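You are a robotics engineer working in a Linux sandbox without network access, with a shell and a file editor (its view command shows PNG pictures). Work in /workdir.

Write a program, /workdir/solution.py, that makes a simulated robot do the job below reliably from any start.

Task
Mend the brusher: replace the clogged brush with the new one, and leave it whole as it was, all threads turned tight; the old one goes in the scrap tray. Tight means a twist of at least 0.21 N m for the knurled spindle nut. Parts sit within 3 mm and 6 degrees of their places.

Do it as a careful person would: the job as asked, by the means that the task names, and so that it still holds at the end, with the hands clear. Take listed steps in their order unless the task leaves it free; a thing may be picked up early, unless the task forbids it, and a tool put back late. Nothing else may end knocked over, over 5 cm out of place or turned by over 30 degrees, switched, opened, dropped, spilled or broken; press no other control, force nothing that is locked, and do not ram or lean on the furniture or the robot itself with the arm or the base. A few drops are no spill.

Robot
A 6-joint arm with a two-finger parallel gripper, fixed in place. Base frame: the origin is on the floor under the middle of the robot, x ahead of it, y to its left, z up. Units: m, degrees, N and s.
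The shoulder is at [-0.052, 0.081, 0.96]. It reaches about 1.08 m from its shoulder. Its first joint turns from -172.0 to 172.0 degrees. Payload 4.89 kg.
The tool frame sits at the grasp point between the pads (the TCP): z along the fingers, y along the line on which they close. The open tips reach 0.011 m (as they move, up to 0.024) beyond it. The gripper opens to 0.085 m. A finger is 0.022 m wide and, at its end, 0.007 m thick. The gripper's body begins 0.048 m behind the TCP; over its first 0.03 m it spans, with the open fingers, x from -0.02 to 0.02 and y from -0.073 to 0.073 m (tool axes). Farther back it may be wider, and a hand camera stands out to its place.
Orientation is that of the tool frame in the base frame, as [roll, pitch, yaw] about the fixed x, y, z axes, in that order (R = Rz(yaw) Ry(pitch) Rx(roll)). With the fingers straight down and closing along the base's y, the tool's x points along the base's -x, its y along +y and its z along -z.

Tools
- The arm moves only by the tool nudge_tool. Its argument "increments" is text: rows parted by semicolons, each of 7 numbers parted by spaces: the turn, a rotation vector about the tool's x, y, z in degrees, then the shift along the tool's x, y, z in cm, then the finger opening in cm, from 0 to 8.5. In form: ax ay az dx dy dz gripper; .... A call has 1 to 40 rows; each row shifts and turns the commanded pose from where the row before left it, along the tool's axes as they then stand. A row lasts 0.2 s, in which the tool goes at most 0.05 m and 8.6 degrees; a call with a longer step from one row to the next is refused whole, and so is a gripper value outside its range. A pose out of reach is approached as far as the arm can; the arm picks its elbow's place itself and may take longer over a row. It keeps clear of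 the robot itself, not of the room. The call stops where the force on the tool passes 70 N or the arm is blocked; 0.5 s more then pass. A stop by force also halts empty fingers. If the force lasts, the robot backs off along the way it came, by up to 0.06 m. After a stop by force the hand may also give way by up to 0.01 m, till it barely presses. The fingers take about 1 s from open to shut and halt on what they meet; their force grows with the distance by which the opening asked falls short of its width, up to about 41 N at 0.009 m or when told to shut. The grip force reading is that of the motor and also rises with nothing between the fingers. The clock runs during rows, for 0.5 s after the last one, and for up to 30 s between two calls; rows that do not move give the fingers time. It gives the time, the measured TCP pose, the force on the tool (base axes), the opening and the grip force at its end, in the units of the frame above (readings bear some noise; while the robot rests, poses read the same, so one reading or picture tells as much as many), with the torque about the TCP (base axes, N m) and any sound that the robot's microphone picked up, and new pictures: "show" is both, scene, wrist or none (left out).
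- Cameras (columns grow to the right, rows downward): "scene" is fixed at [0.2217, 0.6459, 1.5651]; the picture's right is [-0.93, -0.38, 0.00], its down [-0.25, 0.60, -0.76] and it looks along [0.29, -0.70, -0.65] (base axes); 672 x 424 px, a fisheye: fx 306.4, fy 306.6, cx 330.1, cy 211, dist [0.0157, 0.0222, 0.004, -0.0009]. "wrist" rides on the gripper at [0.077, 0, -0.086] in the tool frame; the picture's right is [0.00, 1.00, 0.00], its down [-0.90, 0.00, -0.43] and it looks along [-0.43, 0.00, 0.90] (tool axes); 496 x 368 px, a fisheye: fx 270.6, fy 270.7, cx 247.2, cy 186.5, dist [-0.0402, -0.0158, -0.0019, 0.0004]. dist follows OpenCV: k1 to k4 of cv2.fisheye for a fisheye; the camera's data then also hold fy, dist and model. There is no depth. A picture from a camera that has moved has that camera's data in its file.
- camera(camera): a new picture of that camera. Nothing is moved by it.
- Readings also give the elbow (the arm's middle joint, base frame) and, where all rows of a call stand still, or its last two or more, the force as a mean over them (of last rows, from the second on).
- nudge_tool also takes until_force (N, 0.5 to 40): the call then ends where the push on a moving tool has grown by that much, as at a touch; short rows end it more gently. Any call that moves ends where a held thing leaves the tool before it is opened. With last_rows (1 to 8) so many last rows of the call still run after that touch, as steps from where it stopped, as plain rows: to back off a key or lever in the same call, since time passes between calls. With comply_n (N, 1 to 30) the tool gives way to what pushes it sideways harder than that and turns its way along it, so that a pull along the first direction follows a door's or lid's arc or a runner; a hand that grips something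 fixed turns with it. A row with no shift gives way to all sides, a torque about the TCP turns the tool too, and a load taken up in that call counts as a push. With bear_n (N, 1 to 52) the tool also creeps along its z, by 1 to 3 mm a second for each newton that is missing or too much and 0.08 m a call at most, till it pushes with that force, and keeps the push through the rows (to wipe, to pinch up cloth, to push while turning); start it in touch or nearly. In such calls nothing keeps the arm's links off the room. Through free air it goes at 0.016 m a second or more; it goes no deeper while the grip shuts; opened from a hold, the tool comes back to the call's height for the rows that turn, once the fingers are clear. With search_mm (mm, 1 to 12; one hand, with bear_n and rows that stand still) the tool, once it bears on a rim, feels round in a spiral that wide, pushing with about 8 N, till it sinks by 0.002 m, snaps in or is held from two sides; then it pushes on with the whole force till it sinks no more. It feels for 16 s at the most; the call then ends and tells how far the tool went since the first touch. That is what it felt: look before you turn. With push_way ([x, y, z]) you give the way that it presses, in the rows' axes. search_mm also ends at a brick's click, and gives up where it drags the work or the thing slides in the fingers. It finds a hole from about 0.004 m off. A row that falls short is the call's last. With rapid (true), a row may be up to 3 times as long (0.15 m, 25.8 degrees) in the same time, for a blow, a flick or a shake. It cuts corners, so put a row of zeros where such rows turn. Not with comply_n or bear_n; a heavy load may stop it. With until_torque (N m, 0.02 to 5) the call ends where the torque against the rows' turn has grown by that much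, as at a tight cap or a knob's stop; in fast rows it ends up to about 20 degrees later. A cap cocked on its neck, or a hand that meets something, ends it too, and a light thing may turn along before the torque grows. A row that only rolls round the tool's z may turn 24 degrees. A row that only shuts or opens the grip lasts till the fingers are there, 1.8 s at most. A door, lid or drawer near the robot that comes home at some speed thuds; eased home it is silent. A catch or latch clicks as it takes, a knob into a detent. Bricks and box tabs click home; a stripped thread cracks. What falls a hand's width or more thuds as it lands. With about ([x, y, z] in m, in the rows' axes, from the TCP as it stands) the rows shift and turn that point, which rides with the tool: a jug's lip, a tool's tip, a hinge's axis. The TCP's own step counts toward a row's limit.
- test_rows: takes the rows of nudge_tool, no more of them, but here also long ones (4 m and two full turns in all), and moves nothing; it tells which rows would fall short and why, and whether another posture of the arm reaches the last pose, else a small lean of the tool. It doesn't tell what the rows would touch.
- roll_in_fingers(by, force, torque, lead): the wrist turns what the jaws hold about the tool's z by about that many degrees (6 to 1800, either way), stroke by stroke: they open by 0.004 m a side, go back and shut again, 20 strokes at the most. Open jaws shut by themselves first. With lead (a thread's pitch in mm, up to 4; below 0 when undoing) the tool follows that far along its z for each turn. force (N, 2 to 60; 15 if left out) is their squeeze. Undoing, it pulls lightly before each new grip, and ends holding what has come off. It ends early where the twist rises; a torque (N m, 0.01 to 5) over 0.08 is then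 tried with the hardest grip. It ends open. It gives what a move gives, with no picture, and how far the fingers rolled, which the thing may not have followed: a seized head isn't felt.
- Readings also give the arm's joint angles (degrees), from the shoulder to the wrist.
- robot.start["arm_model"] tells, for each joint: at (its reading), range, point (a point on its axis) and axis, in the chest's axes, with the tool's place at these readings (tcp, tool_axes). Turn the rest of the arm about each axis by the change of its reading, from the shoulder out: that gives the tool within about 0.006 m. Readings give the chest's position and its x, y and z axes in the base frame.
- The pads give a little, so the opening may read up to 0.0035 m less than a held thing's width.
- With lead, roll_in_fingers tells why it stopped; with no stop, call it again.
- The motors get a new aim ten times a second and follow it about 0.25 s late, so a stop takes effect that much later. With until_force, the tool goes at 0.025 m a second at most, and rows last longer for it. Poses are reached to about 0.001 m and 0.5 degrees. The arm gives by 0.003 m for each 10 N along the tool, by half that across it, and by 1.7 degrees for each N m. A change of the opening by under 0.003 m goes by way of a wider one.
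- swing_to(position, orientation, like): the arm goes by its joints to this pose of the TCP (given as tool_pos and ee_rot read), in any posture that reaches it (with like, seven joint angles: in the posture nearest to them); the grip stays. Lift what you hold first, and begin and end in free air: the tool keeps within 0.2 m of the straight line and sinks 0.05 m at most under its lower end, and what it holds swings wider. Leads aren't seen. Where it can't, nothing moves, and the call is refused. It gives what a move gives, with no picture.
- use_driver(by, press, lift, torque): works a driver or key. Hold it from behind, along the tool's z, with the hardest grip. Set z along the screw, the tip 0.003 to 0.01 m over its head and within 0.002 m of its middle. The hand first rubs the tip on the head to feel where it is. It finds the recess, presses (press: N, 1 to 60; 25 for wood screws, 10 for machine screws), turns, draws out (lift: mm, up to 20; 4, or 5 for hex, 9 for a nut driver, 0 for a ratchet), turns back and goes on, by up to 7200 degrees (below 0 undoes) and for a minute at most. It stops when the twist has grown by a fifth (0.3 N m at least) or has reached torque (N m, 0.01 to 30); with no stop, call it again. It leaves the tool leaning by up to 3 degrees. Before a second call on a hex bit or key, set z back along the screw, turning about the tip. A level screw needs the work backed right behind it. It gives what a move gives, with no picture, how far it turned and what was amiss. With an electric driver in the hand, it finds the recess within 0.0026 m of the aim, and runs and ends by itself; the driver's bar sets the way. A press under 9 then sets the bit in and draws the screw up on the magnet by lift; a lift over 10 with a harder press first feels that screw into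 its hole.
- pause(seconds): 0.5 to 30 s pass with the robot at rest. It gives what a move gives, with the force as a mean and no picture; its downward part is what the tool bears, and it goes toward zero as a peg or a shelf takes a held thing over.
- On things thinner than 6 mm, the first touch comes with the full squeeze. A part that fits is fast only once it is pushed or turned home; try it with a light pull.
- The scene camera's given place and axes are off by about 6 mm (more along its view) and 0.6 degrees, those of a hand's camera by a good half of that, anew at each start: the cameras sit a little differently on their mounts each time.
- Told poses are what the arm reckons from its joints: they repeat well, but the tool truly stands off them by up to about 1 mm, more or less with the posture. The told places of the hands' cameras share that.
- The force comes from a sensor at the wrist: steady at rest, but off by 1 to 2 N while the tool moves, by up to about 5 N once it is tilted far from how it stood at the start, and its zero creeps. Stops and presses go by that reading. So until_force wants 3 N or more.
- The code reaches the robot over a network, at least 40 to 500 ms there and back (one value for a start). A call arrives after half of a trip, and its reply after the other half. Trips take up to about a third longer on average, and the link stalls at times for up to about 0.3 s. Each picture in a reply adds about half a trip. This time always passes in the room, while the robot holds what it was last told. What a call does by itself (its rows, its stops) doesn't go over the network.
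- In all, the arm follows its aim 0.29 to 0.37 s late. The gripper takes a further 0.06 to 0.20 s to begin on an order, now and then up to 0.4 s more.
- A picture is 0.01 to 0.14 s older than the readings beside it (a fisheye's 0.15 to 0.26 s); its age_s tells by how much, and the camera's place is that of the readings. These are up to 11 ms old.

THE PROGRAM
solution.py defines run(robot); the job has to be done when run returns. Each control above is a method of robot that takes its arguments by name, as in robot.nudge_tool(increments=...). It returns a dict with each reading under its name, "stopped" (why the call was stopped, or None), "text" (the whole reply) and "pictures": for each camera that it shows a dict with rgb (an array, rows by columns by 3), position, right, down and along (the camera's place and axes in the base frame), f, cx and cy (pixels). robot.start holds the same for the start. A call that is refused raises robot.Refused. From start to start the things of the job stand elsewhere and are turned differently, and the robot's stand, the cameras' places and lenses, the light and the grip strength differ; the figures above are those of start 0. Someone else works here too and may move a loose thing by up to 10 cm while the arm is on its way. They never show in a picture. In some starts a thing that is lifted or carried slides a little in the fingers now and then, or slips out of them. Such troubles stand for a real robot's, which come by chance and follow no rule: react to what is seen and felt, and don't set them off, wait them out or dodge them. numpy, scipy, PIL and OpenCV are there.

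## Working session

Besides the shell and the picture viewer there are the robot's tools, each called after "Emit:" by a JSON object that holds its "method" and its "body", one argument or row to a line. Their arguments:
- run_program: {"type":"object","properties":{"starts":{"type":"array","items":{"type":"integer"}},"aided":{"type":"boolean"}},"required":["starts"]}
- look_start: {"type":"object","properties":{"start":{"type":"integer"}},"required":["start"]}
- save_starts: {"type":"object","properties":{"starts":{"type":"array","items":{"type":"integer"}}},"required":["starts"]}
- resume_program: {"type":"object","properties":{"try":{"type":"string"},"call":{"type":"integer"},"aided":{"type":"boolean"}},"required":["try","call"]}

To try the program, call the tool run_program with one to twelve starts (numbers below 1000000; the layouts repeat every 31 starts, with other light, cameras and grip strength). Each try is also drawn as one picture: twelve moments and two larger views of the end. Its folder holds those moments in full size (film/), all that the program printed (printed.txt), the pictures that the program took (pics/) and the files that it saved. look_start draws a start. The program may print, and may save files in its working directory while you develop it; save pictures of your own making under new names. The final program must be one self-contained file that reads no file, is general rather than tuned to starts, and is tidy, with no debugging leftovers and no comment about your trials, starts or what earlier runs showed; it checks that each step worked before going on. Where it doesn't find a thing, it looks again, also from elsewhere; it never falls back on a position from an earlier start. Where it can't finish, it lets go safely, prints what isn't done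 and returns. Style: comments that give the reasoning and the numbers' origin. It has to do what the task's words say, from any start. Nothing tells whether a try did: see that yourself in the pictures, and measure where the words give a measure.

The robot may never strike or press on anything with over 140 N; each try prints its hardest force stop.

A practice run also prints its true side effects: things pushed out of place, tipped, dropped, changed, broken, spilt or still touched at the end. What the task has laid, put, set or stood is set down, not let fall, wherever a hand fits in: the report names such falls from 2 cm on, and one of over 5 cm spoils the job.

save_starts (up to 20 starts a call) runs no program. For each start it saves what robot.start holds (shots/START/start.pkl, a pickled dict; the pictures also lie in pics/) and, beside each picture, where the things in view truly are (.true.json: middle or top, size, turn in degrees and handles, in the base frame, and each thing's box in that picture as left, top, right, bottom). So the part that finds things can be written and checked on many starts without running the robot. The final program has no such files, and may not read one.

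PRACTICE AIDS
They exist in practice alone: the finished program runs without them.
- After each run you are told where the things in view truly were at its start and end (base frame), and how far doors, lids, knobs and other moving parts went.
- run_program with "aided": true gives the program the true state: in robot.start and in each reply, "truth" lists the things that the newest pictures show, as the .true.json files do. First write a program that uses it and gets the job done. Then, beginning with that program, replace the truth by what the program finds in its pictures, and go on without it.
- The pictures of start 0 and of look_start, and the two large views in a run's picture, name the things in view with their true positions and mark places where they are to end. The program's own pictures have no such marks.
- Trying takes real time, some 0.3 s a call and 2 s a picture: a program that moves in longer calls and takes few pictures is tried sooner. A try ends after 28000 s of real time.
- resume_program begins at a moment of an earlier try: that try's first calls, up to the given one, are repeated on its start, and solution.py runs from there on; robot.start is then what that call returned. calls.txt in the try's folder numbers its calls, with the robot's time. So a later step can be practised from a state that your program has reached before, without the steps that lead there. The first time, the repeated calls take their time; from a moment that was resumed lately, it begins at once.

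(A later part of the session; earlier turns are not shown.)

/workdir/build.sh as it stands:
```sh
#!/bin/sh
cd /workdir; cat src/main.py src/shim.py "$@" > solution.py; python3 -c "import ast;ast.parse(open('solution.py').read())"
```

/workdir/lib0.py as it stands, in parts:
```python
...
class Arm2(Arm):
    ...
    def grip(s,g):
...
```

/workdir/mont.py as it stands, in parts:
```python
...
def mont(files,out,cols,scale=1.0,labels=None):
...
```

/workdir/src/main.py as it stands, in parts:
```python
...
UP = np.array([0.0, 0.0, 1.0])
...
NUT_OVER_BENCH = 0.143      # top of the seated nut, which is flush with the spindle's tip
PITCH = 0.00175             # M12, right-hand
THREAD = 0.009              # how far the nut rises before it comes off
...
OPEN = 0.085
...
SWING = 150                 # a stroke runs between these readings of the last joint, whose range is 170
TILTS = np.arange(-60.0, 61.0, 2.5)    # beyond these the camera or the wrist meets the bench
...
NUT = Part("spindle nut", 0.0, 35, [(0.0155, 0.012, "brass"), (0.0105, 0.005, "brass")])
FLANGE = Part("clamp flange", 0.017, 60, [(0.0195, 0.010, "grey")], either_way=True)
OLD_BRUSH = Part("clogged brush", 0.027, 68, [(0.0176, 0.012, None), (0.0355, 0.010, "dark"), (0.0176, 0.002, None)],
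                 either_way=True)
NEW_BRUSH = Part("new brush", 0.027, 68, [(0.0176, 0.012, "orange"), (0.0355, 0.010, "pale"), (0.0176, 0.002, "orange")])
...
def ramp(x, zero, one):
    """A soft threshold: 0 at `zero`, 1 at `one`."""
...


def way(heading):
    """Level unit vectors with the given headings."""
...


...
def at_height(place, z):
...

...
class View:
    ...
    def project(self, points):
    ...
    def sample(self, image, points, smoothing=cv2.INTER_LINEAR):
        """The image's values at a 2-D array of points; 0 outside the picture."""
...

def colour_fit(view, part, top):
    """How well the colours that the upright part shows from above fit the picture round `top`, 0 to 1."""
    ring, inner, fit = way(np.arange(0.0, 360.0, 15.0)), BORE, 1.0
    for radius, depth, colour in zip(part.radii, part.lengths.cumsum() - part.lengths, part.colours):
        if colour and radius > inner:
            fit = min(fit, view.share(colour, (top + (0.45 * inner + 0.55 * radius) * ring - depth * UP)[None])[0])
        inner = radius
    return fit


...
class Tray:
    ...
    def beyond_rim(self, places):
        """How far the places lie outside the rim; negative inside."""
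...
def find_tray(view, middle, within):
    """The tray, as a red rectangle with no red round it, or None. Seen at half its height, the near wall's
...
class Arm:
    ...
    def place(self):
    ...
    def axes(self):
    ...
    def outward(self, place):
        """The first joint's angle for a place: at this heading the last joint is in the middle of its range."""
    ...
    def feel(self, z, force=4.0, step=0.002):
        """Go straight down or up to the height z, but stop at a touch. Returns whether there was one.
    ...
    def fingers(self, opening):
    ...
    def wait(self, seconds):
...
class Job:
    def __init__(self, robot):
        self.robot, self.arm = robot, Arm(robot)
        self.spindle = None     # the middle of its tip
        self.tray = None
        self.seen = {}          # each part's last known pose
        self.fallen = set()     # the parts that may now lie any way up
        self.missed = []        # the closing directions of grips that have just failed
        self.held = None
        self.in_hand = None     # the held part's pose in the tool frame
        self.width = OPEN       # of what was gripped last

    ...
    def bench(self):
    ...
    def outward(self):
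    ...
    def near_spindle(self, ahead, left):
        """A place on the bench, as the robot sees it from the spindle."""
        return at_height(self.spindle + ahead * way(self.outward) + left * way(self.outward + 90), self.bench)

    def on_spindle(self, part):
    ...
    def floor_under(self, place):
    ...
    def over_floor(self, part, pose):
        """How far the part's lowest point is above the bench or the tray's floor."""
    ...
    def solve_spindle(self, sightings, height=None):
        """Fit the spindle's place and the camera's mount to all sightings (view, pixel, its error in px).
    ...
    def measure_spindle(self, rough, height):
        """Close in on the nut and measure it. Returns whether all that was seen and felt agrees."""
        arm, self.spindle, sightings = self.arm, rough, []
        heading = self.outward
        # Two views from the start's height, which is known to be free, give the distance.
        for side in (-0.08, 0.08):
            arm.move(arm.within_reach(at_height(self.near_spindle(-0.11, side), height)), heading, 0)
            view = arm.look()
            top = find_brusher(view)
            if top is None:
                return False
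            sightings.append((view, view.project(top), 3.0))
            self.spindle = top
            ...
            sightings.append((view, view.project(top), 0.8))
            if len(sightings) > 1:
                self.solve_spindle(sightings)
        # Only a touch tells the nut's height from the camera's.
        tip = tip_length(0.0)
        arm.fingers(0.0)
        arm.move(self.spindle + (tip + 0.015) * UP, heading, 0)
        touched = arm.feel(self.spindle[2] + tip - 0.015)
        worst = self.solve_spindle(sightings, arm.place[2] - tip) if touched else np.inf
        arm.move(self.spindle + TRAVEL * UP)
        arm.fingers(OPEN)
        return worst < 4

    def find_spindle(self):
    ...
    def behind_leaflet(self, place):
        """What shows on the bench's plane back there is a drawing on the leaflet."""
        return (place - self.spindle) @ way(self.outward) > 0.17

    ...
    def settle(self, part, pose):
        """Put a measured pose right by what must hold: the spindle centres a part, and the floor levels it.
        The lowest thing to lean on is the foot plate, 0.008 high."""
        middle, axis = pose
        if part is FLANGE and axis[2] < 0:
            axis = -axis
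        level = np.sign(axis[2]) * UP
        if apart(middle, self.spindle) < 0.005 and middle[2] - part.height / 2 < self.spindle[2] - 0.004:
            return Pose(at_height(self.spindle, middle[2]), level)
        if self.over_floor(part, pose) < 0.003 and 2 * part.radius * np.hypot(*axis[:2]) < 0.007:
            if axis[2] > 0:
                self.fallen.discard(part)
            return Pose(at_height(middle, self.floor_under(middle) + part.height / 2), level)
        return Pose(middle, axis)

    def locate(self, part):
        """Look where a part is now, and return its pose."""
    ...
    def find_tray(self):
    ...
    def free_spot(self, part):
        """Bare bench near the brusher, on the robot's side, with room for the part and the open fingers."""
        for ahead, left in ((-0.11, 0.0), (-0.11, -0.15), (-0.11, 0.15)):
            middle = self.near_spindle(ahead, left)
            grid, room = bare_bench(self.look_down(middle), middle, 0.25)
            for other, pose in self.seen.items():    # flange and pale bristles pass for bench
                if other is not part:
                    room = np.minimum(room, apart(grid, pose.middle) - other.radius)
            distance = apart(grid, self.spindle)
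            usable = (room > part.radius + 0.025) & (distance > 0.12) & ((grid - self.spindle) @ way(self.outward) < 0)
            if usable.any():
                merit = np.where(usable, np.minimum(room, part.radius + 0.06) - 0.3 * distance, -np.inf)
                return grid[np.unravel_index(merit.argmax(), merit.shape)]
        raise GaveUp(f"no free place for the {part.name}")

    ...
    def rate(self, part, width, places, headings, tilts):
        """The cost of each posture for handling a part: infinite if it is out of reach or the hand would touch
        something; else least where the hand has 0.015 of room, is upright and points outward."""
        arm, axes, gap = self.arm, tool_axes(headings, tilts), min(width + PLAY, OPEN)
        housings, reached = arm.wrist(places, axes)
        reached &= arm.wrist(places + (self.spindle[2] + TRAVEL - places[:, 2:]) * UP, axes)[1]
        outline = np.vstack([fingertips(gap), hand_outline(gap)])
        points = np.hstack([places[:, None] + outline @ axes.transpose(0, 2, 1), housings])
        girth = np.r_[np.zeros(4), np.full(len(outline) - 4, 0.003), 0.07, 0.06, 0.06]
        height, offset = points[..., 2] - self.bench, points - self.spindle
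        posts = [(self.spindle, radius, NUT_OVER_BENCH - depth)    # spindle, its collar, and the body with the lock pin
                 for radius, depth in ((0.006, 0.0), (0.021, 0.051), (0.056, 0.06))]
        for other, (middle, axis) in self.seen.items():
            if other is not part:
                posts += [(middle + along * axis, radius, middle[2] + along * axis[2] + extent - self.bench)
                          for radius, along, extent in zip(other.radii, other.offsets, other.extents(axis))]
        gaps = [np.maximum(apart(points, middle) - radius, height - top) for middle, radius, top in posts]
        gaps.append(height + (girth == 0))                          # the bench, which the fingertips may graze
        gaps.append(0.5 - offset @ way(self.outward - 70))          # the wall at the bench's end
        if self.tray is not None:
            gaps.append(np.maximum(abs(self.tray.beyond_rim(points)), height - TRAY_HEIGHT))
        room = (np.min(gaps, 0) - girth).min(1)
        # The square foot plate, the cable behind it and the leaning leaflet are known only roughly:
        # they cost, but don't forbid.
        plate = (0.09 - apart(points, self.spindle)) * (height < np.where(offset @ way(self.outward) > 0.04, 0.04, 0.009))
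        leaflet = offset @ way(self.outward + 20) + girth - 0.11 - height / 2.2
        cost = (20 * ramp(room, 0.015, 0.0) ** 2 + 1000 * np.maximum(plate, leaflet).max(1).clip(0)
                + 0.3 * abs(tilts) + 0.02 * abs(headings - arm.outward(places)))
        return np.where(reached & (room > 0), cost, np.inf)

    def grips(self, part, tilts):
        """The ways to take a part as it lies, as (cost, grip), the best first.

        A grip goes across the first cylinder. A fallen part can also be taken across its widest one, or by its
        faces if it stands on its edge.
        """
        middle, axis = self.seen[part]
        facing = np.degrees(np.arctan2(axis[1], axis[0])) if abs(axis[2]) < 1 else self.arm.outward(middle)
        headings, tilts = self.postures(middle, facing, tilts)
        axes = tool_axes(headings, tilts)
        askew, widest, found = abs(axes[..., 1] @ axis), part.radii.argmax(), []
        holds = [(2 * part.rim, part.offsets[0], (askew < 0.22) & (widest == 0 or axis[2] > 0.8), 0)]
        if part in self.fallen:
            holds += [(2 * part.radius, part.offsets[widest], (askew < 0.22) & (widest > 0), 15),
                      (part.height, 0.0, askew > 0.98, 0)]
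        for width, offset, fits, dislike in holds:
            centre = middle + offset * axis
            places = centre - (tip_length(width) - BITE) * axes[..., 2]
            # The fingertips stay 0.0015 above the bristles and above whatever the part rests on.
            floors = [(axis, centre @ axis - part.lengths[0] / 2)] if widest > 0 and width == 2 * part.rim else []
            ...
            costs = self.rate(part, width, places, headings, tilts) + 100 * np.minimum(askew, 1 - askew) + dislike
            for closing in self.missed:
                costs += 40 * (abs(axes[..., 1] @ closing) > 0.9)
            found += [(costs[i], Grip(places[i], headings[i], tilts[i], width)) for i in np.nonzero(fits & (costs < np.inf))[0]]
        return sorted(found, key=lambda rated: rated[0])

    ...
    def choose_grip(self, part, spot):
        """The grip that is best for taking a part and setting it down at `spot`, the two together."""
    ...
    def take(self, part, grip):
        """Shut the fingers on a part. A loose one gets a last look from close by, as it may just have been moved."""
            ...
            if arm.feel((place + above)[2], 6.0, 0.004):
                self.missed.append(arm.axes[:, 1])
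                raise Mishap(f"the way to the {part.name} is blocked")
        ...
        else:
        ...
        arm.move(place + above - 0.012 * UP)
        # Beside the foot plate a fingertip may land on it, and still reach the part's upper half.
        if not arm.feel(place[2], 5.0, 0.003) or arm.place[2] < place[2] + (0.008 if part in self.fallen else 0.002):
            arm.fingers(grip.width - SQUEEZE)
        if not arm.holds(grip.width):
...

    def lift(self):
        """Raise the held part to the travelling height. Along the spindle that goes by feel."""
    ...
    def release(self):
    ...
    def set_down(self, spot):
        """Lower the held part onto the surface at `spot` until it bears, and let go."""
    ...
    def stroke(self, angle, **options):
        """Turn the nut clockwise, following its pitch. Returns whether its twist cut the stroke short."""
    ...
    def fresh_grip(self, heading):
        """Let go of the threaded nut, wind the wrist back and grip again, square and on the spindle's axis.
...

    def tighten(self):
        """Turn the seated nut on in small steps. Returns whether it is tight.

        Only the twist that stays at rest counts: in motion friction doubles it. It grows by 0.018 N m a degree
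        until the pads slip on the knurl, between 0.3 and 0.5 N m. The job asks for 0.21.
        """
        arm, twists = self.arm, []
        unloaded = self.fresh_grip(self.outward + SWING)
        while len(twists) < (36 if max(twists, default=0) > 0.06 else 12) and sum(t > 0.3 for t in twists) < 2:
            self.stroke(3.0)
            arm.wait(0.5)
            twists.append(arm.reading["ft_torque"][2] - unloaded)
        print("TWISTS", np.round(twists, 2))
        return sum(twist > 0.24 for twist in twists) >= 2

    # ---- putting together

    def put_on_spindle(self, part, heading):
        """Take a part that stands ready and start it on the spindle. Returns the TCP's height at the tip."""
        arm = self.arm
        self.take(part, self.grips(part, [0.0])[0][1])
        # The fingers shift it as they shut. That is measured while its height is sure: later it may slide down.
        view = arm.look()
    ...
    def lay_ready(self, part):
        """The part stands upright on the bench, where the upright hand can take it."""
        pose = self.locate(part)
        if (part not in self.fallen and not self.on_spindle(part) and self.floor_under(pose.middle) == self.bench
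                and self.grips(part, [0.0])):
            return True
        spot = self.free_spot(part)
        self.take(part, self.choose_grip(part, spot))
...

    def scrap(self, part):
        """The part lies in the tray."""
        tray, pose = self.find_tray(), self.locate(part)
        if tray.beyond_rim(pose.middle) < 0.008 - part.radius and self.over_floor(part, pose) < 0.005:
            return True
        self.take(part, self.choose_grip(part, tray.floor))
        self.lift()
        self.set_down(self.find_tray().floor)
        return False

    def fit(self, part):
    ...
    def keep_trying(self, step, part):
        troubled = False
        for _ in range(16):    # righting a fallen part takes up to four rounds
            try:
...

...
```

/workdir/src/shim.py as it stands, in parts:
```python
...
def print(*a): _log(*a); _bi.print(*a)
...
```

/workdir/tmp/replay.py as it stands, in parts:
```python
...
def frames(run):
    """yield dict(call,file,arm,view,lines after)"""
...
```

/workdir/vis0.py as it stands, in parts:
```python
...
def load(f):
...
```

View /workdir/tmp/m.png

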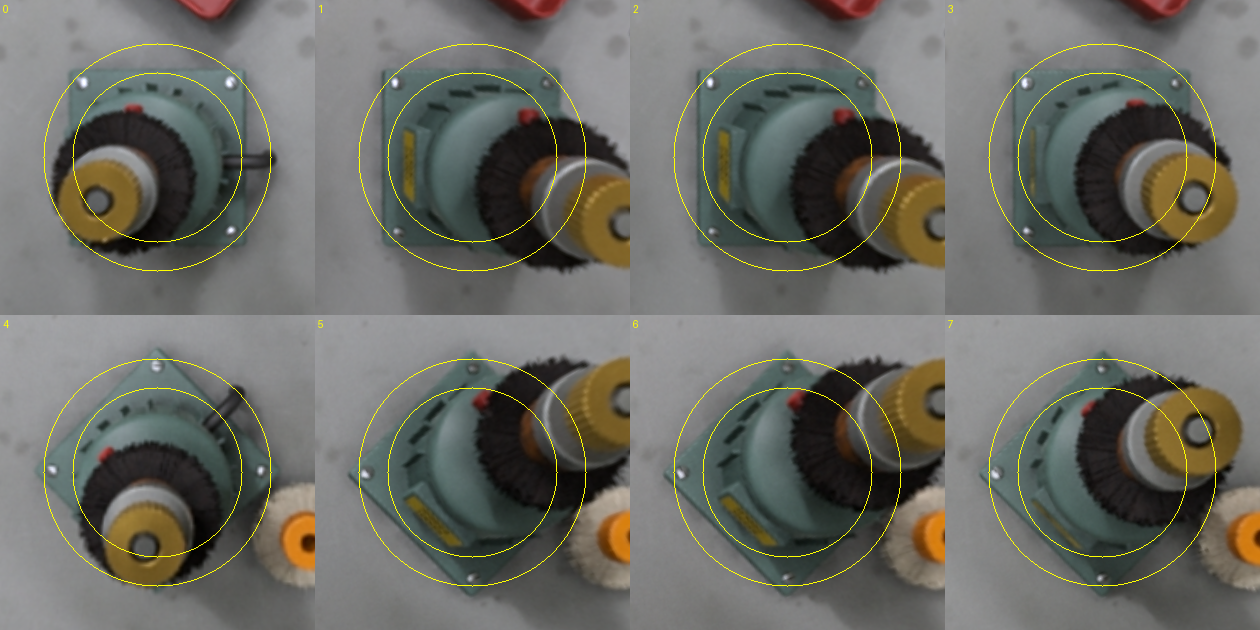

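```bash
cd /workdir && python3 - <<'E'
s=open('src/main.py').read()
def rep(a,b):
    global s
    assert s.count(a)==1,(s.count(a),a)
    s=s.replace(a,b)
rep('''PITCH = 0.00175 ''','''PLATE_HALF = 0.062          # the brusher's square foot plate
PLATE_HEIGHT = 0.008
PITCH = 0.00175 ''')
rep('''def colour_fit(view, part, top):''','''def find_facing(views, spindle, roughly):
    """The heading of the brusher's far side, which is that of the bench. A ring round the body is green four
    times, at the corners of the foot plate: the phase of that pattern gives it to a degree."""
    angles = np.arange(0.0, 360.0, 3.0)
    ring = (spindle + (PLATE_HALF + 0.01) * way(angles) - (NUT_OVER_BENCH - PLATE_HEIGHT) * UP)[None]
    green = sum((view.sample(view.colours["green"], ring) - 0.5) * view.sample(view.clear, ring) for view in views)[0]
    corner = np.degrees(np.angle(green @ np.exp(4j * np.radians(angles)))) / 4
    return roughly + (corner - roughly) % 90 - 45


def colour_fit(view, part, top):''')
rep('''        self.spindle = None     # the middle of its tip
''','''        self.spindle = None     # the middle of its tip
        self.facing = None      # the heading from the bench's near edge to its far one
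''')
rep('''        """A place on the bench, as the robot sees it from the spindle."""
        return at_height(self.spindle + ahead * way(self.outward) + left * way(self.outward + 90), self.bench)
''','''        """A place on the bench, counted from the spindle across and along the bench."""
        return at_height(self.spindle + ahead * way(self.facing) + left * way(self.facing + 90), self.bench)

    def from_spindle(self, places):
        """The other way round: how far ahead of the spindle and to its left the places lie."""
        return [(places - self.spindle) @ way(self.facing + turn) for turn in (0, 90)]
''')
rep('''        heading = self.outward
        # Two views''','''        heading = self.facing = self.outward
        # Two views''')
rep('''        worst = self.solve_spindle(sightings, arm.place[2] - tip) if touched else np.inf
''','''        worst = self.solve_spindle(sightings, arm.place[2] - tip) if touched else np.inf
        self.facing = find_facing([sighting[0] for sighting in sightings], self.spindle, heading)
''')
rep('''        return (place - self.spindle) @ way(self.outward) > 0.17''','''        return self.from_spindle(place)[0] > 0.17''')
rep('''((grid - self.spindle) @ way(self.outward) < 0)''','''(self.from_spindle(grid)[0] < 0)''')
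rep('''        height, offset = points[..., 2] - self.bench, points - self.spindle
''','''        height, (ahead, left) = points[..., 2] - self.bench, self.from_spindle(points)
''')
rep('''        gaps.append(0.5 - offset @ way(self.outward - 70))          # the wall at the bench's end
''','''        gaps.append(0.5 + left)                                     # the wall at the bench's end
''')
a=s.index('        # The square foot plate, the cable behind it'); b=s.index('        return np.where(reached & (room > 0)')
s=s[:a]+'''        # A fingertip on the foot plate or the cable does no harm, and the leaning leaflet's place is known only
        # roughly: these cost, but don't forbid.
        plate = (PLATE_HALF + 0.006 - np.maximum(abs(ahead), abs(left))) * (height < PLATE_HEIGHT + 0.001)
        cable = (0.018 - np.hypot(ahead - 0.072, left)) * (height < 0.035)
        leaflet = (ahead + girth - 0.11 - height / 2.2) / 3
        cost = (20 * ramp(room, 0.015, 0.0) ** 2 + 3000 * np.max([plate, cable, leaflet], (0, 2)).clip(0)
                + 0.3 * abs(tilts) + 0.02 * abs(headings - arm.outward(places)))
'''+s[b:]
rep('''            for closing in self.missed:
                costs += 40 * (abs(axes[..., 1] @ closing) > 0.9)
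''','''            for failed in self.missed:    # a quarter of this cost is left at 30 degrees from it
                costs += 40 * (axes[..., 1] @ failed[:, 1] * (axes[..., 2] @ failed[:, 2])) ** 10
''')
s=s.replace("self.missed.append(arm.axes[:, 1])","self.missed.append(arm.axes)")
rep("# the closing directions of grips that have just failed","# the tool's axes in grips that have just failed")
rep('''        # Beside the foot plate a fingertip may land on it, and still reach the part's upper half.
        if not arm.feel(place[2], 5.0, 0.003) or arm.place[2] < place[2] + (0.008 if part in self.fallen else 0.002):
''','''        # A fingertip may land on the foot plate: that leaves enough of any part but the flange to grip.
        if not arm.feel(place[2], 5.0, 0.003) or arm.place[2] < place[2] + (0.004 if part is FLANGE else 0.008):
''')
rep('''        pose = self.locate(part)
        if (part not in self.fallen and not self.on_spindle(part) and self.floor_under(pose.middle) == self.bench
                and self.grips(part, [0.0])):
            return True
''','''        pose = self.locate(part)
        if (part not in self.fallen and not self.on_spindle(part) and self.floor_under(pose.middle) == self.bench
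                and any(cost < 30 for cost, _ in self.grips(part, [0.0]))):
            return True
''')
rep('''The lowest thing to lean on is the foot plate, 0.008 high."""''','''The lowest thing to lean on is the foot plate."""''')
rep('''2 * part.radius * np.hypot(*axis[:2]) < 0.007''','''2 * part.radius * np.hypot(*axis[:2]) < PLATE_HEIGHT - 0.001''')
open('src/main.py','w').write(s)
E
./build.sh
```

```text
(no output)
```

Emit:
{"method": "run_program", "body": {
  "starts": [3,15,16,17,18,19,20,21,22,23,24,25],
  "aided": true
}}

```text
start 3: the program ran to its end; ended at 776 s after 339 calls; force stops 0; side effects: none; picture: runs/026_start3/film.png
truly, at the start (base frame, m): new brush middle [0.882, 0.322, 0.752], turned -84.0 degrees; clamp flange middle [0.741, 0.387, 0.861], turned -45.0 degrees; knurled spindle nut middle [0.741, 0.387, 0.874], turned -45.0 degrees; clogged brush middle [0.741, 0.387, 0.844], turned -45.0 degrees; scrap tray top [0.563, 0.507, 0.744], turned -62.0 degrees; blue plug middle [0.317, 0.6, 0.747], turned -45.0 degrees; green plug middle [0.317, 0.656, 0.747], turned -45.0 degrees; yellow plug middle [0.373, 0.656, 0.747], turned -45.0 degrees; red plug middle [0.373, 0.713, 0.747], turned -45.0 degrees; scrap tray middle [0.563, 0.507, 0.755], turned -62.0 degrees
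truly, at the end (base frame, m): new brush middle [0.741, 0.388, 0.844], turned -87.0 degrees; clamp flange middle [0.741, 0.387, 0.861], turned -54.0 degrees; knurled spindle nut middle [0.741, 0.387, 0.874], turned -111.0 degrees; clogged brush middle [0.562, 0.504, 0.756], turned -36.0 degrees; scrap tray top [0.563, 0.507, 0.744], turned -62.0 degrees; scrap tray middle [0.563, 0.507, 0.755], turned -62.0 degrees; yellow plug middle [0.373, 0.656, 0.747], turned -45.0 degrees; blue plug middle [0.317, 0.6, 0.747], turned -45.0 degrees; red plug middle [0.373, 0.713, 0.747], turned -45.0 degrees; green plug middle [0.317, 0.656, 0.747], turned -45.0 degrees; leaflet middle [0.974, 0.521, 0.873], turned -52.0 degrees
INHAND new brush [-0.7  0.2 -0. ]
Trying again: stopped in row 8: the held thing left the tool; the commanded pose is now the measured one.
INHAND new brush [-0.2  0.2 -0. ]
SEAT new brush 0.4
INHAND clamp flange [-0.4  0.2  0. ]
SEAT clamp flange 0.1
INHAND spindle nut [-0.9  0.3 -0. ]
TWISTS [ 0.12  0.16  0.1   0.07 -0.02 -0.06  0.12  0.22  0.28  0.3   0.32]
SEAT spindle nut -0.1
Done: the new brush is fitted, the nut is tight and the clogged brush is in the tray.
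END clock 775.4 calls 339

start 15: the program ran to its end; ended at 607 s after 304 calls; force stops 0; side effects: none; picture: runs/026_start15/film.png
truly, at the start (base frame, m): new brush middle [0.804, 0.44, 0.752], turned 41.0 degrees; clogged brush middle [0.706, 0.564, 0.844], turned -45.0 degrees; scrap tray top [0.509, 0.661, 0.744], turned -35.0 degrees
truly, at the end (base frame, m): new brush middle [0.706, 0.564, 0.844], turned 51.0 degrees; clamp flange middle [0.705, 0.565, 0.861], turned -41.0 degrees; knurled spindle nut middle [0.706, 0.564, 0.874], turned -44.0 degrees; clogged brush middle [0.506, 0.661, 0.756], turned -30.0 degrees; scrap tray top [0.509, 0.661, 0.744], turned -35.0 degrees; scrap tray middle [0.509, 0.661, 0.755], turned -35.0 degrees; yellow plug middle [0.338, 0.833, 0.747], turned -45.0 degrees; blue plug middle [0.281, 0.777, 0.747], turned -45.0 degrees; green plug middle [0.281, 0.833, 0.747], turned -45.0 degrees; red plug middle [0.338, 0.89, 0.747], turned -45.0 degrees; leaflet middle [0.884, 0.734, 0.873], turned -42.0 degrees
INHAND new brush [-0.1  0.1  0. ]
SEAT new brush -0.1
INHAND clamp flange [-0.2  0.1  0. ]
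SEAT clamp flange 0.1
Trying again: the spindle nut is no longer where it was.
INHAND spindle nut [-0.1  0.2  0. ]
TWISTS [ 0.13  0.2   0.22  0.31  0.29  0.29  0.26  0.16  0.12  0.14  0.12  0.02
 -0.14 -0.21 -0.09  0.35]
SEAT spindle nut 0.2
Done: the new brush is fitted, the nut is tight and the clogged brush is in the tray.
END clock 606.3 calls 304

start 16: the program ran to its end; ended at 657 s after 334 calls; force stops 0; side effects: none; picture: runs/026_start16/film.png
truly, at the start (base frame, m): new brush middle [0.817, 0.497, 0.752], turned 87.0 degrees; clamp flange middle [0.67, 0.458, 0.861], turned -45.0 degrees; knurled spindle nut middle [0.67, 0.458, 0.874], turned -45.0 degrees; clogged brush middle [0.67, 0.458, 0.844], turned -45.0 degrees; scrap tray top [0.507, 0.506, 0.744], turned -20.0 degrees
truly, at the end (base frame, m): new brush middle [0.67, 0.459, 0.844], turned 99.0 degrees; clamp flange middle [0.67, 0.459, 0.861], turned -47.0 degrees; knurled spindle nut middle [0.67, 0.458, 0.874], turned -132.0 degrees; clogged brush middle [0.507, 0.503, 0.756], turned -35.0 degrees; scrap tray top [0.507, 0.506, 0.744], turned -20.0 degrees; scrap tray middle [0.507, 0.506, 0.755], turned -20.0 degrees; yellow plug middle [0.302, 0.727, 0.747], turned -45.0 degrees; blue plug middle [0.246, 0.671, 0.747], turned -45.0 degrees; green plug middle [0.246, 0.727, 0.747], turned -45.0 degrees; red plug middle [0.302, 0.784, 0.747], turned -45.0 degrees
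Trying again: the new brush is no longer where it was.
INHAND new brush [ 0.1  0.  -0. ]
SEAT new brush 0.3
INHAND clamp flange [-0.1  0.1 -0. ]
SEAT clamp flange 0.2
INHAND spindle nut [-0.1 -0.1  0. ]
TWISTS [ 0.06  0.04  0.09  0.1   0.16  0.24  0.34  0.24  0.22  0.17  0.14  0.2
  0.11  0.06  0.04 -0.04 -0.11 -0.02  0.27  0.31]
SEAT spindle nut 0.2
Done: the new brush is fitted, the nut is tight and the clogged brush is in the tray.
END clock 656.0 calls 334

start 17: the program ran to its end; ended at 538 s after 277 calls; force stops 0; side effects: none; picture: runs/026_start17/film.png
truly, at the start (base frame, m): new brush middle [0.775, 0.282, 0.752], turned 34.0 degrees; clamp flange middle [0.6, 0.458, 0.861], turned -45.0 degrees; knurled spindle nut middle [0.6, 0.458, 0.874], turned -45.0 degrees; clogged brush middle [0.6, 0.458, 0.844], turned -45.0 degrees; scrap tray top [0.405, 0.554, 0.744], turned -75.0 degrees
truly, at the end (base frame, m): new brush middle [0.6, 0.459, 0.844], turned 51.0 degrees; clamp flange middle [0.6, 0.458, 0.861], turned -29.0 degrees; knurled spindle nut middle [0.6, 0.458, 0.874], turned -128.0 degrees; clogged brush middle [0.404, 0.552, 0.756], turned -28.0 degrees; scrap tray top [0.405, 0.554, 0.744], turned -75.0 degrees; scrap tray middle [0.405, 0.554, 0.755], turned -75.0 degrees; yellow plug middle [0.232, 0.727, 0.747], turned -45.0 degrees; blue plug middle [0.175, 0.671, 0.747], turned -45.0 degrees; green plug middle [0.175, 0.727, 0.747], turned -45.0 degrees; red plug middle [0.232, 0.784, 0.747], turned -45.0 degrees; leaflet middle [0.833, 0.635, 0.873], turned -52.0 degrees
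INHAND new brush [-0.1  0.2  0. ]
SEAT new brush 0.1
INHAND clamp flange [-0.2  0.2  0. ]
SEAT clamp flange -0.0
INHAND spindle nut [-0.3  0.1 -0. ]
TWISTS [-0.04 -0.11  0.11  0.09  0.17  0.22  0.32  0.34]
SEAT spindle nut -0.1
Done: the new brush is fitted, the nut is tight and the clogged brush is in the tray.
END clock 537.5 calls 277

start 18: the program ran to its end; ended at 632 s after 281 calls; force stops 0; side effects: none; picture: runs/026_start18/film.png
truly, at the start (base frame, m): new brush middle [0.82, 0.241, 0.752], turned 146.0 degrees; clamp flange middle [0.741, 0.317, 0.861], turned -45.0 degrees; knurled spindle nut middle [0.741, 0.317, 0.874], turned -45.0 degrees; clogged brush middle [0.741, 0.317, 0.844], turned -45.0 degrees; scrap tray top [0.61, 0.425, 0.744], turned -69.0 degrees
truly, at the end (base frame, m): new brush middle [0.741, 0.318, 0.844], turned 47.0 degrees; clamp flange middle [0.741, 0.317, 0.861], turned -18.0 degrees; knurled spindle nut middle [0.741, 0.317, 0.874], turned -112.0 degrees; clogged brush middle [0.609, 0.426, 0.756], turned -33.0 degrees; scrap tray top [0.61, 0.425, 0.744], turned -69.0 degrees; scrap tray middle [0.61, 0.425, 0.755], turned -69.0 degrees; leaflet middle [0.921, 0.51, 0.873], turned -32.0 degrees; yellow plug middle [0.373, 0.586, 0.747], turned -45.0 degrees; blue plug middle [0.316, 0.529, 0.747], turned -45.0 degrees; red plug middle [0.373, 0.642, 0.747], turned -45.0 degrees; green plug middle [0.316, 0.586, 0.747], turned -45.0 degrees
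INHAND new brush [ 0.2 -0.2  0. ]
SEAT new brush 0.1
INHAND clamp flange [ 0.3 -0.1  0. ]
SEAT clamp flange -0.0
INHAND spindle nut [ 0.1 -0.3  0. ]
TWISTS [ 0.01  0.07 -0.01 -0.04  0.13  0.17  0.25  0.22  0.36  0.41]
SEAT spindle nut -0.0
Done: the new brush is fitted, the nut is tight and the clogged brush is in the tray.
END clock 631.1 calls 281

start 19: the program ran to its end; ended at 837 s after 385 calls; force stops 0; side effects: none; picture: runs/026_start19/film.png
truly, at the start (base frame, m): new brush middle [0.887, 0.355, 0.752], turned 46.0 degrees; clamp flange middle [0.635, 0.494, 0.861], turned -45.0 degrees; knurled spindle nut middle [0.635, 0.494, 0.874], turned -45.0 degrees; clogged brush middle [0.635, 0.494, 0.844], turned -45.0 degrees; scrap tray top [0.443, 0.617, 0.744], turned -27.0 degrees
truly, at the end (base frame, m): new brush middle [0.635, 0.494, 0.844], turned 45.0 degrees; clamp flange middle [0.634, 0.493, 0.861], turned -43.0 degrees; knurled spindle nut middle [0.635, 0.494, 0.874], turned -129.0 degrees; clogged brush middle [0.439, 0.615, 0.756], turned -27.0 degrees; scrap tray top [0.443, 0.617, 0.744], turned -27.0 degrees; scrap tray middle [0.443, 0.617, 0.755], turned -27.0 degrees; yellow plug middle [0.267, 0.762, 0.747], turned -45.0 degrees; blue plug middle [0.211, 0.706, 0.747], turned -45.0 degrees; leaflet middle [0.724, 0.738, 0.873], turned -42.0 degrees; red plug middle [0.267, 0.819, 0.747], turned -45.0 degrees; green plug middle [0.211, 0.762, 0.747], turned -45.0 degrees
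Trying again: the spindle nut slipped out.
Trying again: stopped in row 9: the held thing left the tool; the commanded pose is now the measured one.
Trying again: the new brush is no longer where it was.
INHAND new brush [-0.8  0.2  0. ]
SEAT new brush 0.2
INHAND clamp flange [-0.8  0.2  0. ]
SEAT clamp flange 0.2
INHAND spindle nut [-0.7  0.2 -0. ]
TWISTS [-0.02 -0.1  -0.02  0.12  0.16  0.17  0.24  0.33  0.31]
SEAT spindle nut 0.0
Done: the new brush is fitted, the nut is tight and the clogged brush is in the tray.
END clock 836.2 calls 385

start 20: the program ran to its end; ended at 691 s after 347 calls; force stops 0; side effects: none; picture: runs/026_start20/film.png
truly, at the start (base frame, m): new brush middle [0.878, 0.354, 0.752], turned 59.0 degrees; clamp flange middle [0.741, 0.529, 0.861], turned -45.0 degrees; knurled spindle nut middle [0.741, 0.529, 0.874], turned -45.0 degrees; clogged brush middle [0.741, 0.529, 0.844], turned -45.0 degrees; scrap tray top [0.62, 0.689, 0.744], turned -66.0 degrees
truly, at the end (base frame, m): new brush middle [0.741, 0.529, 0.844], turned 58.0 degrees; clamp flange middle [0.74, 0.529, 0.861], turned -46.0 degrees; knurled spindle nut middle [0.741, 0.529, 0.874], turned -136.0 degrees; clogged brush middle [0.621, 0.685, 0.756], turned -31.0 degrees; scrap tray top [0.62, 0.689, 0.744], turned -66.0 degrees; scrap tray middle [0.62, 0.689, 0.755], turned -66.0 degrees; yellow plug middle [0.373, 0.798, 0.747], turned -45.0 degrees; red plug middle [0.373, 0.854, 0.747], turned -45.0 degrees; leaflet middle [0.954, 0.672, 0.873], turned -52.0 degrees; blue plug middle [0.317, 0.741, 0.747], turned -45.0 degrees; green plug middle [0.317, 0.798, 0.747], turned -45.0 degrees
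INHAND new brush [-0.9  0.3  0. ]
Trying again: stopped in row 10: the held thing left the tool; the commanded pose is now the measured one.
INHAND new brush [-0.6  0.2 -0. ]
SEAT new brush -0.1
INHAND clamp flange [-0.8  0.3 -0. ]
SEAT clamp flange -0.1
Trying again: the spindle nut is no longer where it was.
INHAND spindle nut [-0.9  0.2 -0. ]
TWISTS [0.   0.04 0.01 0.08 0.12 0.13 0.18 0.17 0.29 0.41 0.33]
SEAT spindle nut -0.1
Done: the new brush is fitted, the nut is tight and the clogged brush is in the tray.
END clock 690.1 calls 347

start 21: the program ran to its end; ended at 648 s after 289 calls; force stops 0; side effects: none; picture: runs/026_start21/film.png
truly, at the start (base frame, m): new brush middle [0.913, 0.215, 0.752], turned 160.0 degrees; clamp flange middle [0.776, 0.352, 0.861], turned -45.0 degrees; knurled spindle nut middle [0.776, 0.352, 0.874], turned -45.0 degrees; clogged brush middle [0.776, 0.352, 0.844], turned -45.0 degrees; scrap tray top [0.604, 0.406, 0.744], turned -10.0 degrees
truly, at the end (base frame, m): new brush middle [0.776, 0.353, 0.844], turned 170.0 degrees; clamp flange middle [0.776, 0.353, 0.861], turned -48.0 degrees; knurled spindle nut middle [0.776, 0.352, 0.874], turned -117.0 degrees; clogged brush middle [0.605, 0.405, 0.756], turned -36.0 degrees; scrap tray top [0.604, 0.406, 0.744], turned -10.0 degrees; scrap tray middle [0.604, 0.406, 0.755], turned -10.0 degrees; yellow plug middle [0.408, 0.621, 0.747], turned -45.0 degrees; blue plug middle [0.352, 0.565, 0.747], turned -45.0 degrees; green plug middle [0.352, 0.621, 0.747], turned -45.0 degrees; red plug middle [0.408, 0.678, 0.747], turned -45.0 degrees; leaflet middle [0.96, 0.581, 0.873], turned -63.0 degrees
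INHAND new brush [0.6 0.1 0. ]
SEAT new brush 0.4
INHAND clamp flange [ 0.1  0.2 -0. ]
SEAT clamp flange 0.3
INHAND spindle nut [ 0.4  0.3 -0. ]
TWISTS [0.   0.03 0.01 0.07 0.07 0.1  0.14 0.18 0.21 0.29 0.29 0.39 0.33]
SEAT spindle nut 0.4
Done: the new brush is fitted, the nut is tight and the clogged brush is in the tray.
END clock 647.1 calls 289

start 22: the program ran to its end; ended at 520 s after 276 calls; force stops 0; side effects: none; picture: runs/026_start22/film.png
truly, at the start (base frame, m): new brush middle [0.84, 0.379, 0.752], turned -95.0 degrees; clamp flange middle [0.741, 0.458, 0.861], turned -45.0 degrees; knurled spindle nut middle [0.741, 0.458, 0.874], turned -45.0 degrees; clogged brush middle [0.741, 0.458, 0.844], turned -45.0 degrees; scrap tray top [0.641, 0.602, 0.744], turned -59.0 degrees; blue plug middle [0.317, 0.671, 0.747], turned -45.0 degrees; green plug middle [0.317, 0.727, 0.747], turned -45.0 degrees
truly, at the end (base frame, m): new brush middle [0.741, 0.458, 0.844], turned -74.0 degrees; clamp flange middle [0.741, 0.458, 0.861], turned -48.0 degrees; knurled spindle nut middle [0.741, 0.458, 0.874], turned -122.0 degrees; clogged brush middle [0.641, 0.599, 0.756], turned -34.0 degrees; scrap tray top [0.641, 0.602, 0.744], turned -59.0 degrees; scrap tray middle [0.641, 0.602, 0.755], turned -59.0 degrees; leaflet middle [0.939, 0.685, 0.873], turned -40.0 degrees; yellow plug middle [0.373, 0.727, 0.747], turned -45.0 degrees; red plug middle [0.373, 0.784, 0.747], turned -45.0 degrees; blue plug middle [0.317, 0.671, 0.747], turned -45.0 degrees; green plug middle [0.317, 0.727, 0.747], turned -45.0 degrees
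INHAND new brush [-0.8 -0.2  0. ]
SEAT new brush 0.1
INHAND clamp flange [-0.5 -0.  -0. ]
SEAT clamp flange 0.2
INHAND spindle nut [-0.6  0.1  0. ]
TWISTS [0.08 0.16 0.18 0.23 0.35 0.4 ]
SEAT spindle nut 0.1
Done: the new brush is fitted, the nut is tight and the clogged brush is in the tray.
END clock 520.1 calls 276

start 23: the program ran to its end; ended at 532 s after 289 calls; force stops 0; side effects: none; picture: runs/026_start23/film.png
truly, at the start (base frame, m): new brush middle [0.859, 0.442, 0.752], turned 83.0 degrees; clamp flange middle [0.741, 0.458, 0.861], turned -45.0 degrees; knurled spindle nut middle [0.741, 0.458, 0.874], turned -45.0 degrees; clogged brush middle [0.741, 0.458, 0.844], turned -45.0 degrees; scrap tray top [0.603, 0.606, 0.744], turned -69.0 degrees
truly, at the end (base frame, m): new brush middle [0.741, 0.458, 0.844], turned 86.0 degrees; clamp flange middle [0.741, 0.458, 0.861], turned -49.0 degrees; knurled spindle nut middle [0.741, 0.458, 0.874], turned -123.0 degrees; clogged brush middle [0.605, 0.604, 0.756], turned -32.0 degrees; scrap tray top [0.603, 0.606, 0.744], turned -69.0 degrees; scrap tray middle [0.603, 0.606, 0.755], turned -69.0 degrees; leaflet middle [0.896, 0.68, 0.873], turned -51.0 degrees; yellow plug middle [0.373, 0.727, 0.747], turned -45.0 degrees; red plug middle [0.373, 0.784, 0.747], turned -45.0 degrees; blue plug middle [0.317, 0.671, 0.747], turned -45.0 degrees; green plug middle [0.317, 0.727, 0.747], turned -45.0 degrees
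INHAND new brush [ 0.2 -0.1  0. ]
SEAT new brush 0.2
INHAND clamp flange [ 0.8  0.  -0. ]
SEAT clamp flange 0.1
INHAND spindle nut [ 0.4 -0.1  0. ]
TWISTS [0.12 0.17 0.26 0.41 0.34]
SEAT spindle nut 0.1
Done: the new brush is fitted, the nut is tight and the clogged brush is in the tray.
END clock 532.1 calls 289

start 24: the program ran to its end; ended at 671 s after 345 calls; force stops 0; side effects: none; picture: runs/026_start24/film.png
truly, at the start (base frame, m): new brush middle [0.823, 0.162, 0.752], turned 90.0 degrees; knurled spindle nut middle [0.741, 0.387, 0.874], turned -45.0 degrees; clogged brush middle [0.741, 0.387, 0.844], turned -45.0 degrees; scrap tray top [0.614, 0.493, 0.744], turned -51.0 degrees; blue plug middle [0.317, 0.6, 0.747], turned -45.0 degrees; green plug middle [0.317, 0.656, 0.747], turned -45.0 degrees; yellow plug middle [0.373, 0.656, 0.747], turned -45.0 degrees; red plug middle [0.373, 0.713, 0.747], turned -45.0 degrees
truly, at the end (base frame, m): new brush middle [0.742, 0.388, 0.844], turned 101.0 degrees; clamp flange middle [0.741, 0.388, 0.861], turned -55.0 degrees; knurled spindle nut middle [0.741, 0.387, 0.874], turned -149.0 degrees; clogged brush middle [0.613, 0.493, 0.756], turned -34.0 degrees; scrap tray top [0.614, 0.493, 0.744], turned -51.0 degrees; scrap tray middle [0.614, 0.493, 0.755], turned -51.0 degrees; yellow plug middle [0.373, 0.656, 0.747], turned -45.0 degrees; leaflet middle [0.9, 0.691, 0.873], turned -29.0 degrees; blue plug middle [0.317, 0.6, 0.747], turned -45.0 degrees; red plug middle [0.373, 0.713, 0.747], turned -45.0 degrees; green plug middle [0.317, 0.656, 0.747], turned -45.0 degrees
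INHAND new brush [ 0.6  0.2 -0. ]
SEAT new brush 0.2
INHAND clamp flange [ 0.5  0.2 -0. ]
SEAT clamp flange 0.1
INHAND spindle nut [ 0.8  0.2 -0. ]
Trying again: stopped in row 11: the held thing left the tool; the commanded pose is now the measured one.
INHAND spindle nut [0.7 0.2 0. ]
TWISTS [0.03 0.01 0.01 0.04 0.05 0.08 0.15 0.23 0.23 0.25 0.39 0.4 ]
SEAT spindle nut 0.2
Done: the new brush is fitted, the nut is tight and the clogged brush is in the tray.
END clock 670.6 calls 345

start 25: the program ran to its end; ended at 683 s after 355 calls; force stops 0; side effects: none; picture: runs/026_start25/film.png
truly, at the start (base frame, m): new brush middle [0.791, 0.248, 0.752], turned -108.0 degrees; clamp flange middle [0.741, 0.388, 0.861], turned -45.0 degrees; knurled spindle nut middle [0.741, 0.388, 0.874], turned -45.0 degrees; clogged brush middle [0.741, 0.388, 0.844], turned -45.0 degrees; scrap tray top [0.569, 0.561, 0.744], turned -20.0 degrees
truly, at the end (base frame, m): new brush middle [0.741, 0.388, 0.844], turned -103.0 degrees; clamp flange middle [0.74, 0.388, 0.861], turned -54.0 degrees; knurled spindle nut middle [0.741, 0.388, 0.874], turned -108.0 degrees; clogged brush middle [0.569, 0.561, 0.756], turned -28.0 degrees; scrap tray top [0.569, 0.561, 0.744], turned -20.0 degrees; scrap tray middle [0.569, 0.561, 0.755], turned -20.0 degrees; yellow plug middle [0.373, 0.657, 0.747], turned -45.0 degrees; red plug middle [0.373, 0.713, 0.747], turned -45.0 degrees; blue plug middle [0.316, 0.6, 0.747], turned -45.0 degrees; green plug middle [0.316, 0.656, 0.747], turned -45.0 degrees; leaflet middle [0.987, 0.465, 0.873], turned -40.0 degrees
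INHAND new brush [0.3 0.1 0. ]
Trying again: stopped in row 9: the held thing left the tool; the commanded pose is now the measured one.
INHAND new brush [ 0.3  0.1 -0. ]
Trying again: stopped in row 8: the held thing left the tool; the commanded pose is now the measured one.
INHAND new brush [ 0.2 -0.  -0. ]
SEAT new brush -0.0
INHAND clamp flange [0.1 0.1 0. ]
SEAT clamp flange -0.0
INHAND spindle nut [0.2 0.3 0. ]
TWISTS [0.03 0.05 0.08 0.11 0.14 0.21 0.17 0.21 0.41 0.43]
SEAT spindle nut 0.1
Done: the new brush is fitted, the nut is tight and the clogged brush is in the tray.
END clock 682.8 calls 355
```

```bash
cd /workdir && cat > tmp/t14.py <<'E'
import sys; sys.path.insert(0,'/workdir/tmp')
from replay import *
rows={0:[],180:[]}
for run in ['023_start3','023_start6']:
    tr=None
    for f in frames(run):
        m=re.search(r'fl (\[.*?\]) y\S+ t(\d+)',f['line'])
        if m: tr=(np.array(eval(m[1])),int(m[2]))
        if tr and tr[1] in rows and tr[0][2]<0.75 and np.linalg.norm(f['arm'].place-tr[0])<0.08:
            v=f['get'](); u=v.project(tr[0]).astype(int)
            im=np.array(load(f['file'])['rgb'])[max(u[1]-60,0):u[1]+60,max(u[0]-60,0):u[0]+60]
            rows[tr[1]].append((im,f"{run[-1]}#{f['call']} t{tr[1]}"))
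print({k:len(v) for k,v in rows.items()})
al=rows[0][:4]+rows[180][:4]
mont([a for a,b in al],'tmp/m.png',4,2.6,[b for a,b in al])
E
python3 tmp/t14.py
```

```text
{0: 7, 180: 1}
```

View /workdir/tmp/m.png

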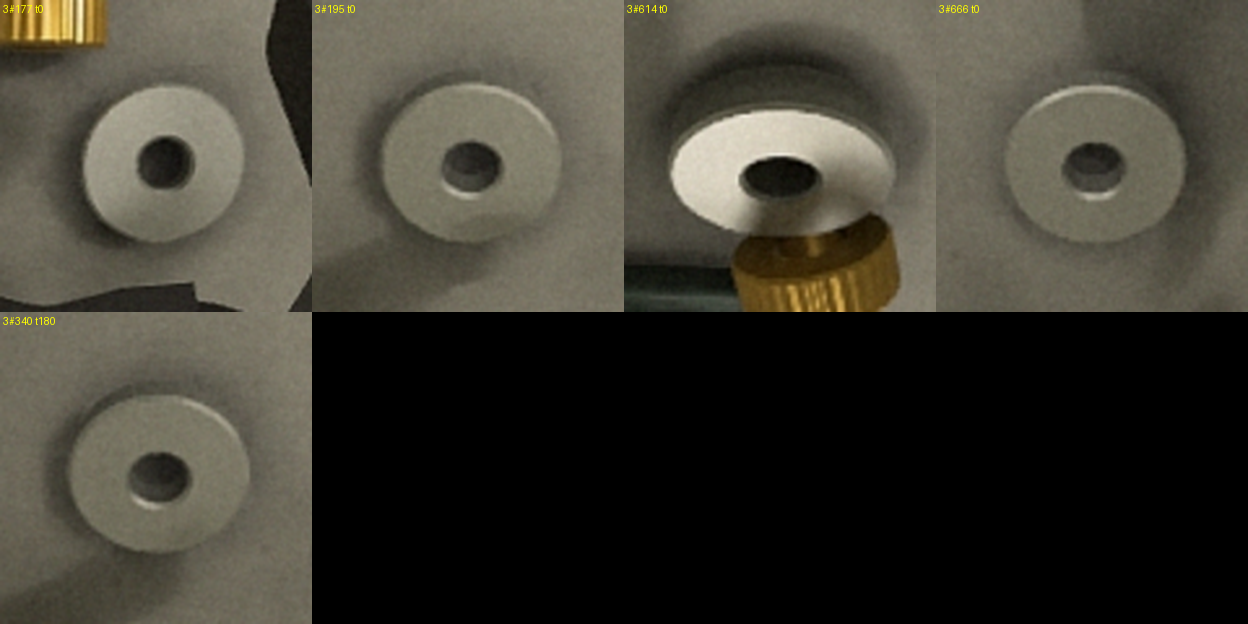

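```bash
cd /workdir && python3 - <<'E'
s=open('src/main.py').read()
def rep(a,b):
    global s
    assert s.count(a)==1,(s.count(a),a)
    s=s.replace(a,b)
a=s.index('    def tighten(self)'); b=s.index('    # ---- putting together')
s=s[:a]+'''    def tighten(self):
        """Turn the seated nut on in small steps. Returns whether it is tight.

        Only the twist that stays at rest counts: in motion friction adds half as much again. It grows by 0.018 N m
        a degree until the pads slip on the knurl. Slipping, they bear anything from -0.2 to 0.45 N m, in a pattern
        that repeats every 45 degrees: so the turn ends on a high reading. The job asks for 0.21, the sensor is good
        to 0.015; the aim is 0.3, or 0.26 if the grip doesn't give more.
        """
        arm, twists = self.arm, []
        unloaded = self.fresh_grip(self.outward + SWING)
        for count in range(45):
            self.stroke(3.0)
            arm.wait(0.5)
            twists.append(arm.reading["ft_torque"][2] - unloaded)
            if twists[-1] > (0.3 if count < 24 else 0.26) and sum(twist > 0.26 for twist in twists) > 1:
                print("TWISTS", np.round(twists, 2))
                return True
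            if count > 10 and max(twists) < 0.06:    # it still runs free
                break
        return False

'''+s[b:]
rep('''        """The part lies in the tray."""
        tray, pose = self.find_tray(), self.locate(part)
        if tray.beyond_rim(pose.middle) < 0.008 - part.radius and self.over_floor(part, pose) < 0.005:
            return True
        self.take(part, self.choose_grip(part, tray.floor))
        self.lift()
        self.set_down(self.find_tray().floor)
        return False
''','''        """The part lies in the tray. If it fell in, it is taken up and laid down, provided that it can be had."""
        tray, pose = self.find_tray(), self.locate(part)
        inside = tray.beyond_rim(pose.middle) < 0.008 - part.radius and self.over_floor(part, pose) < 0.005
        if inside and (self.scrapped or len(self.missed) > 1 or not self.grips(part, TILTS)):
            self.scrapped = True
            return True
        self.scrapped = False
        self.take(part, self.choose_grip(part, tray.floor))
        self.lift()
        self.set_down(self.find_tray().floor)
        self.scrapped = True
        return False
''')
rep('''        self.held = None
        self.in_hand = None ''','''        self.scrapped = False   # the clogged brush has been laid in the tray
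        self.held = None
        self.in_hand = None ''')
rep('''        troubled = False
        for _ in range(16):''','''        troubled, self.missed = False, []
        for _ in range(16):''')
open('src/main.py','w').write(s)
E
cat > tmp/traydrop.py <<'E'

def _run(robot):
    job = Job(robot); arm = job.arm
    job.find_spindle()
    for step, part in ((job.look_over, NEW_BRUSH), (job.lay_ready, NUT), (job.lay_ready, FLANGE)):
        job.keep_trying(step, part)
    part = OLD_BRUSH
    job.locate(part); job.take(part, job.choose_grip(part, job.tray.floor)); job.lift(); job.find_tray()
    arm.fingers(OPEN); job.fallen.add(part); job.release(); arm.wait(2.0)
    if job.spindle[0] > 0.76: job.keep_trying(job.scrap, part)
E
./build.sh tmp/traydrop.py
```

```text
(no output)
```

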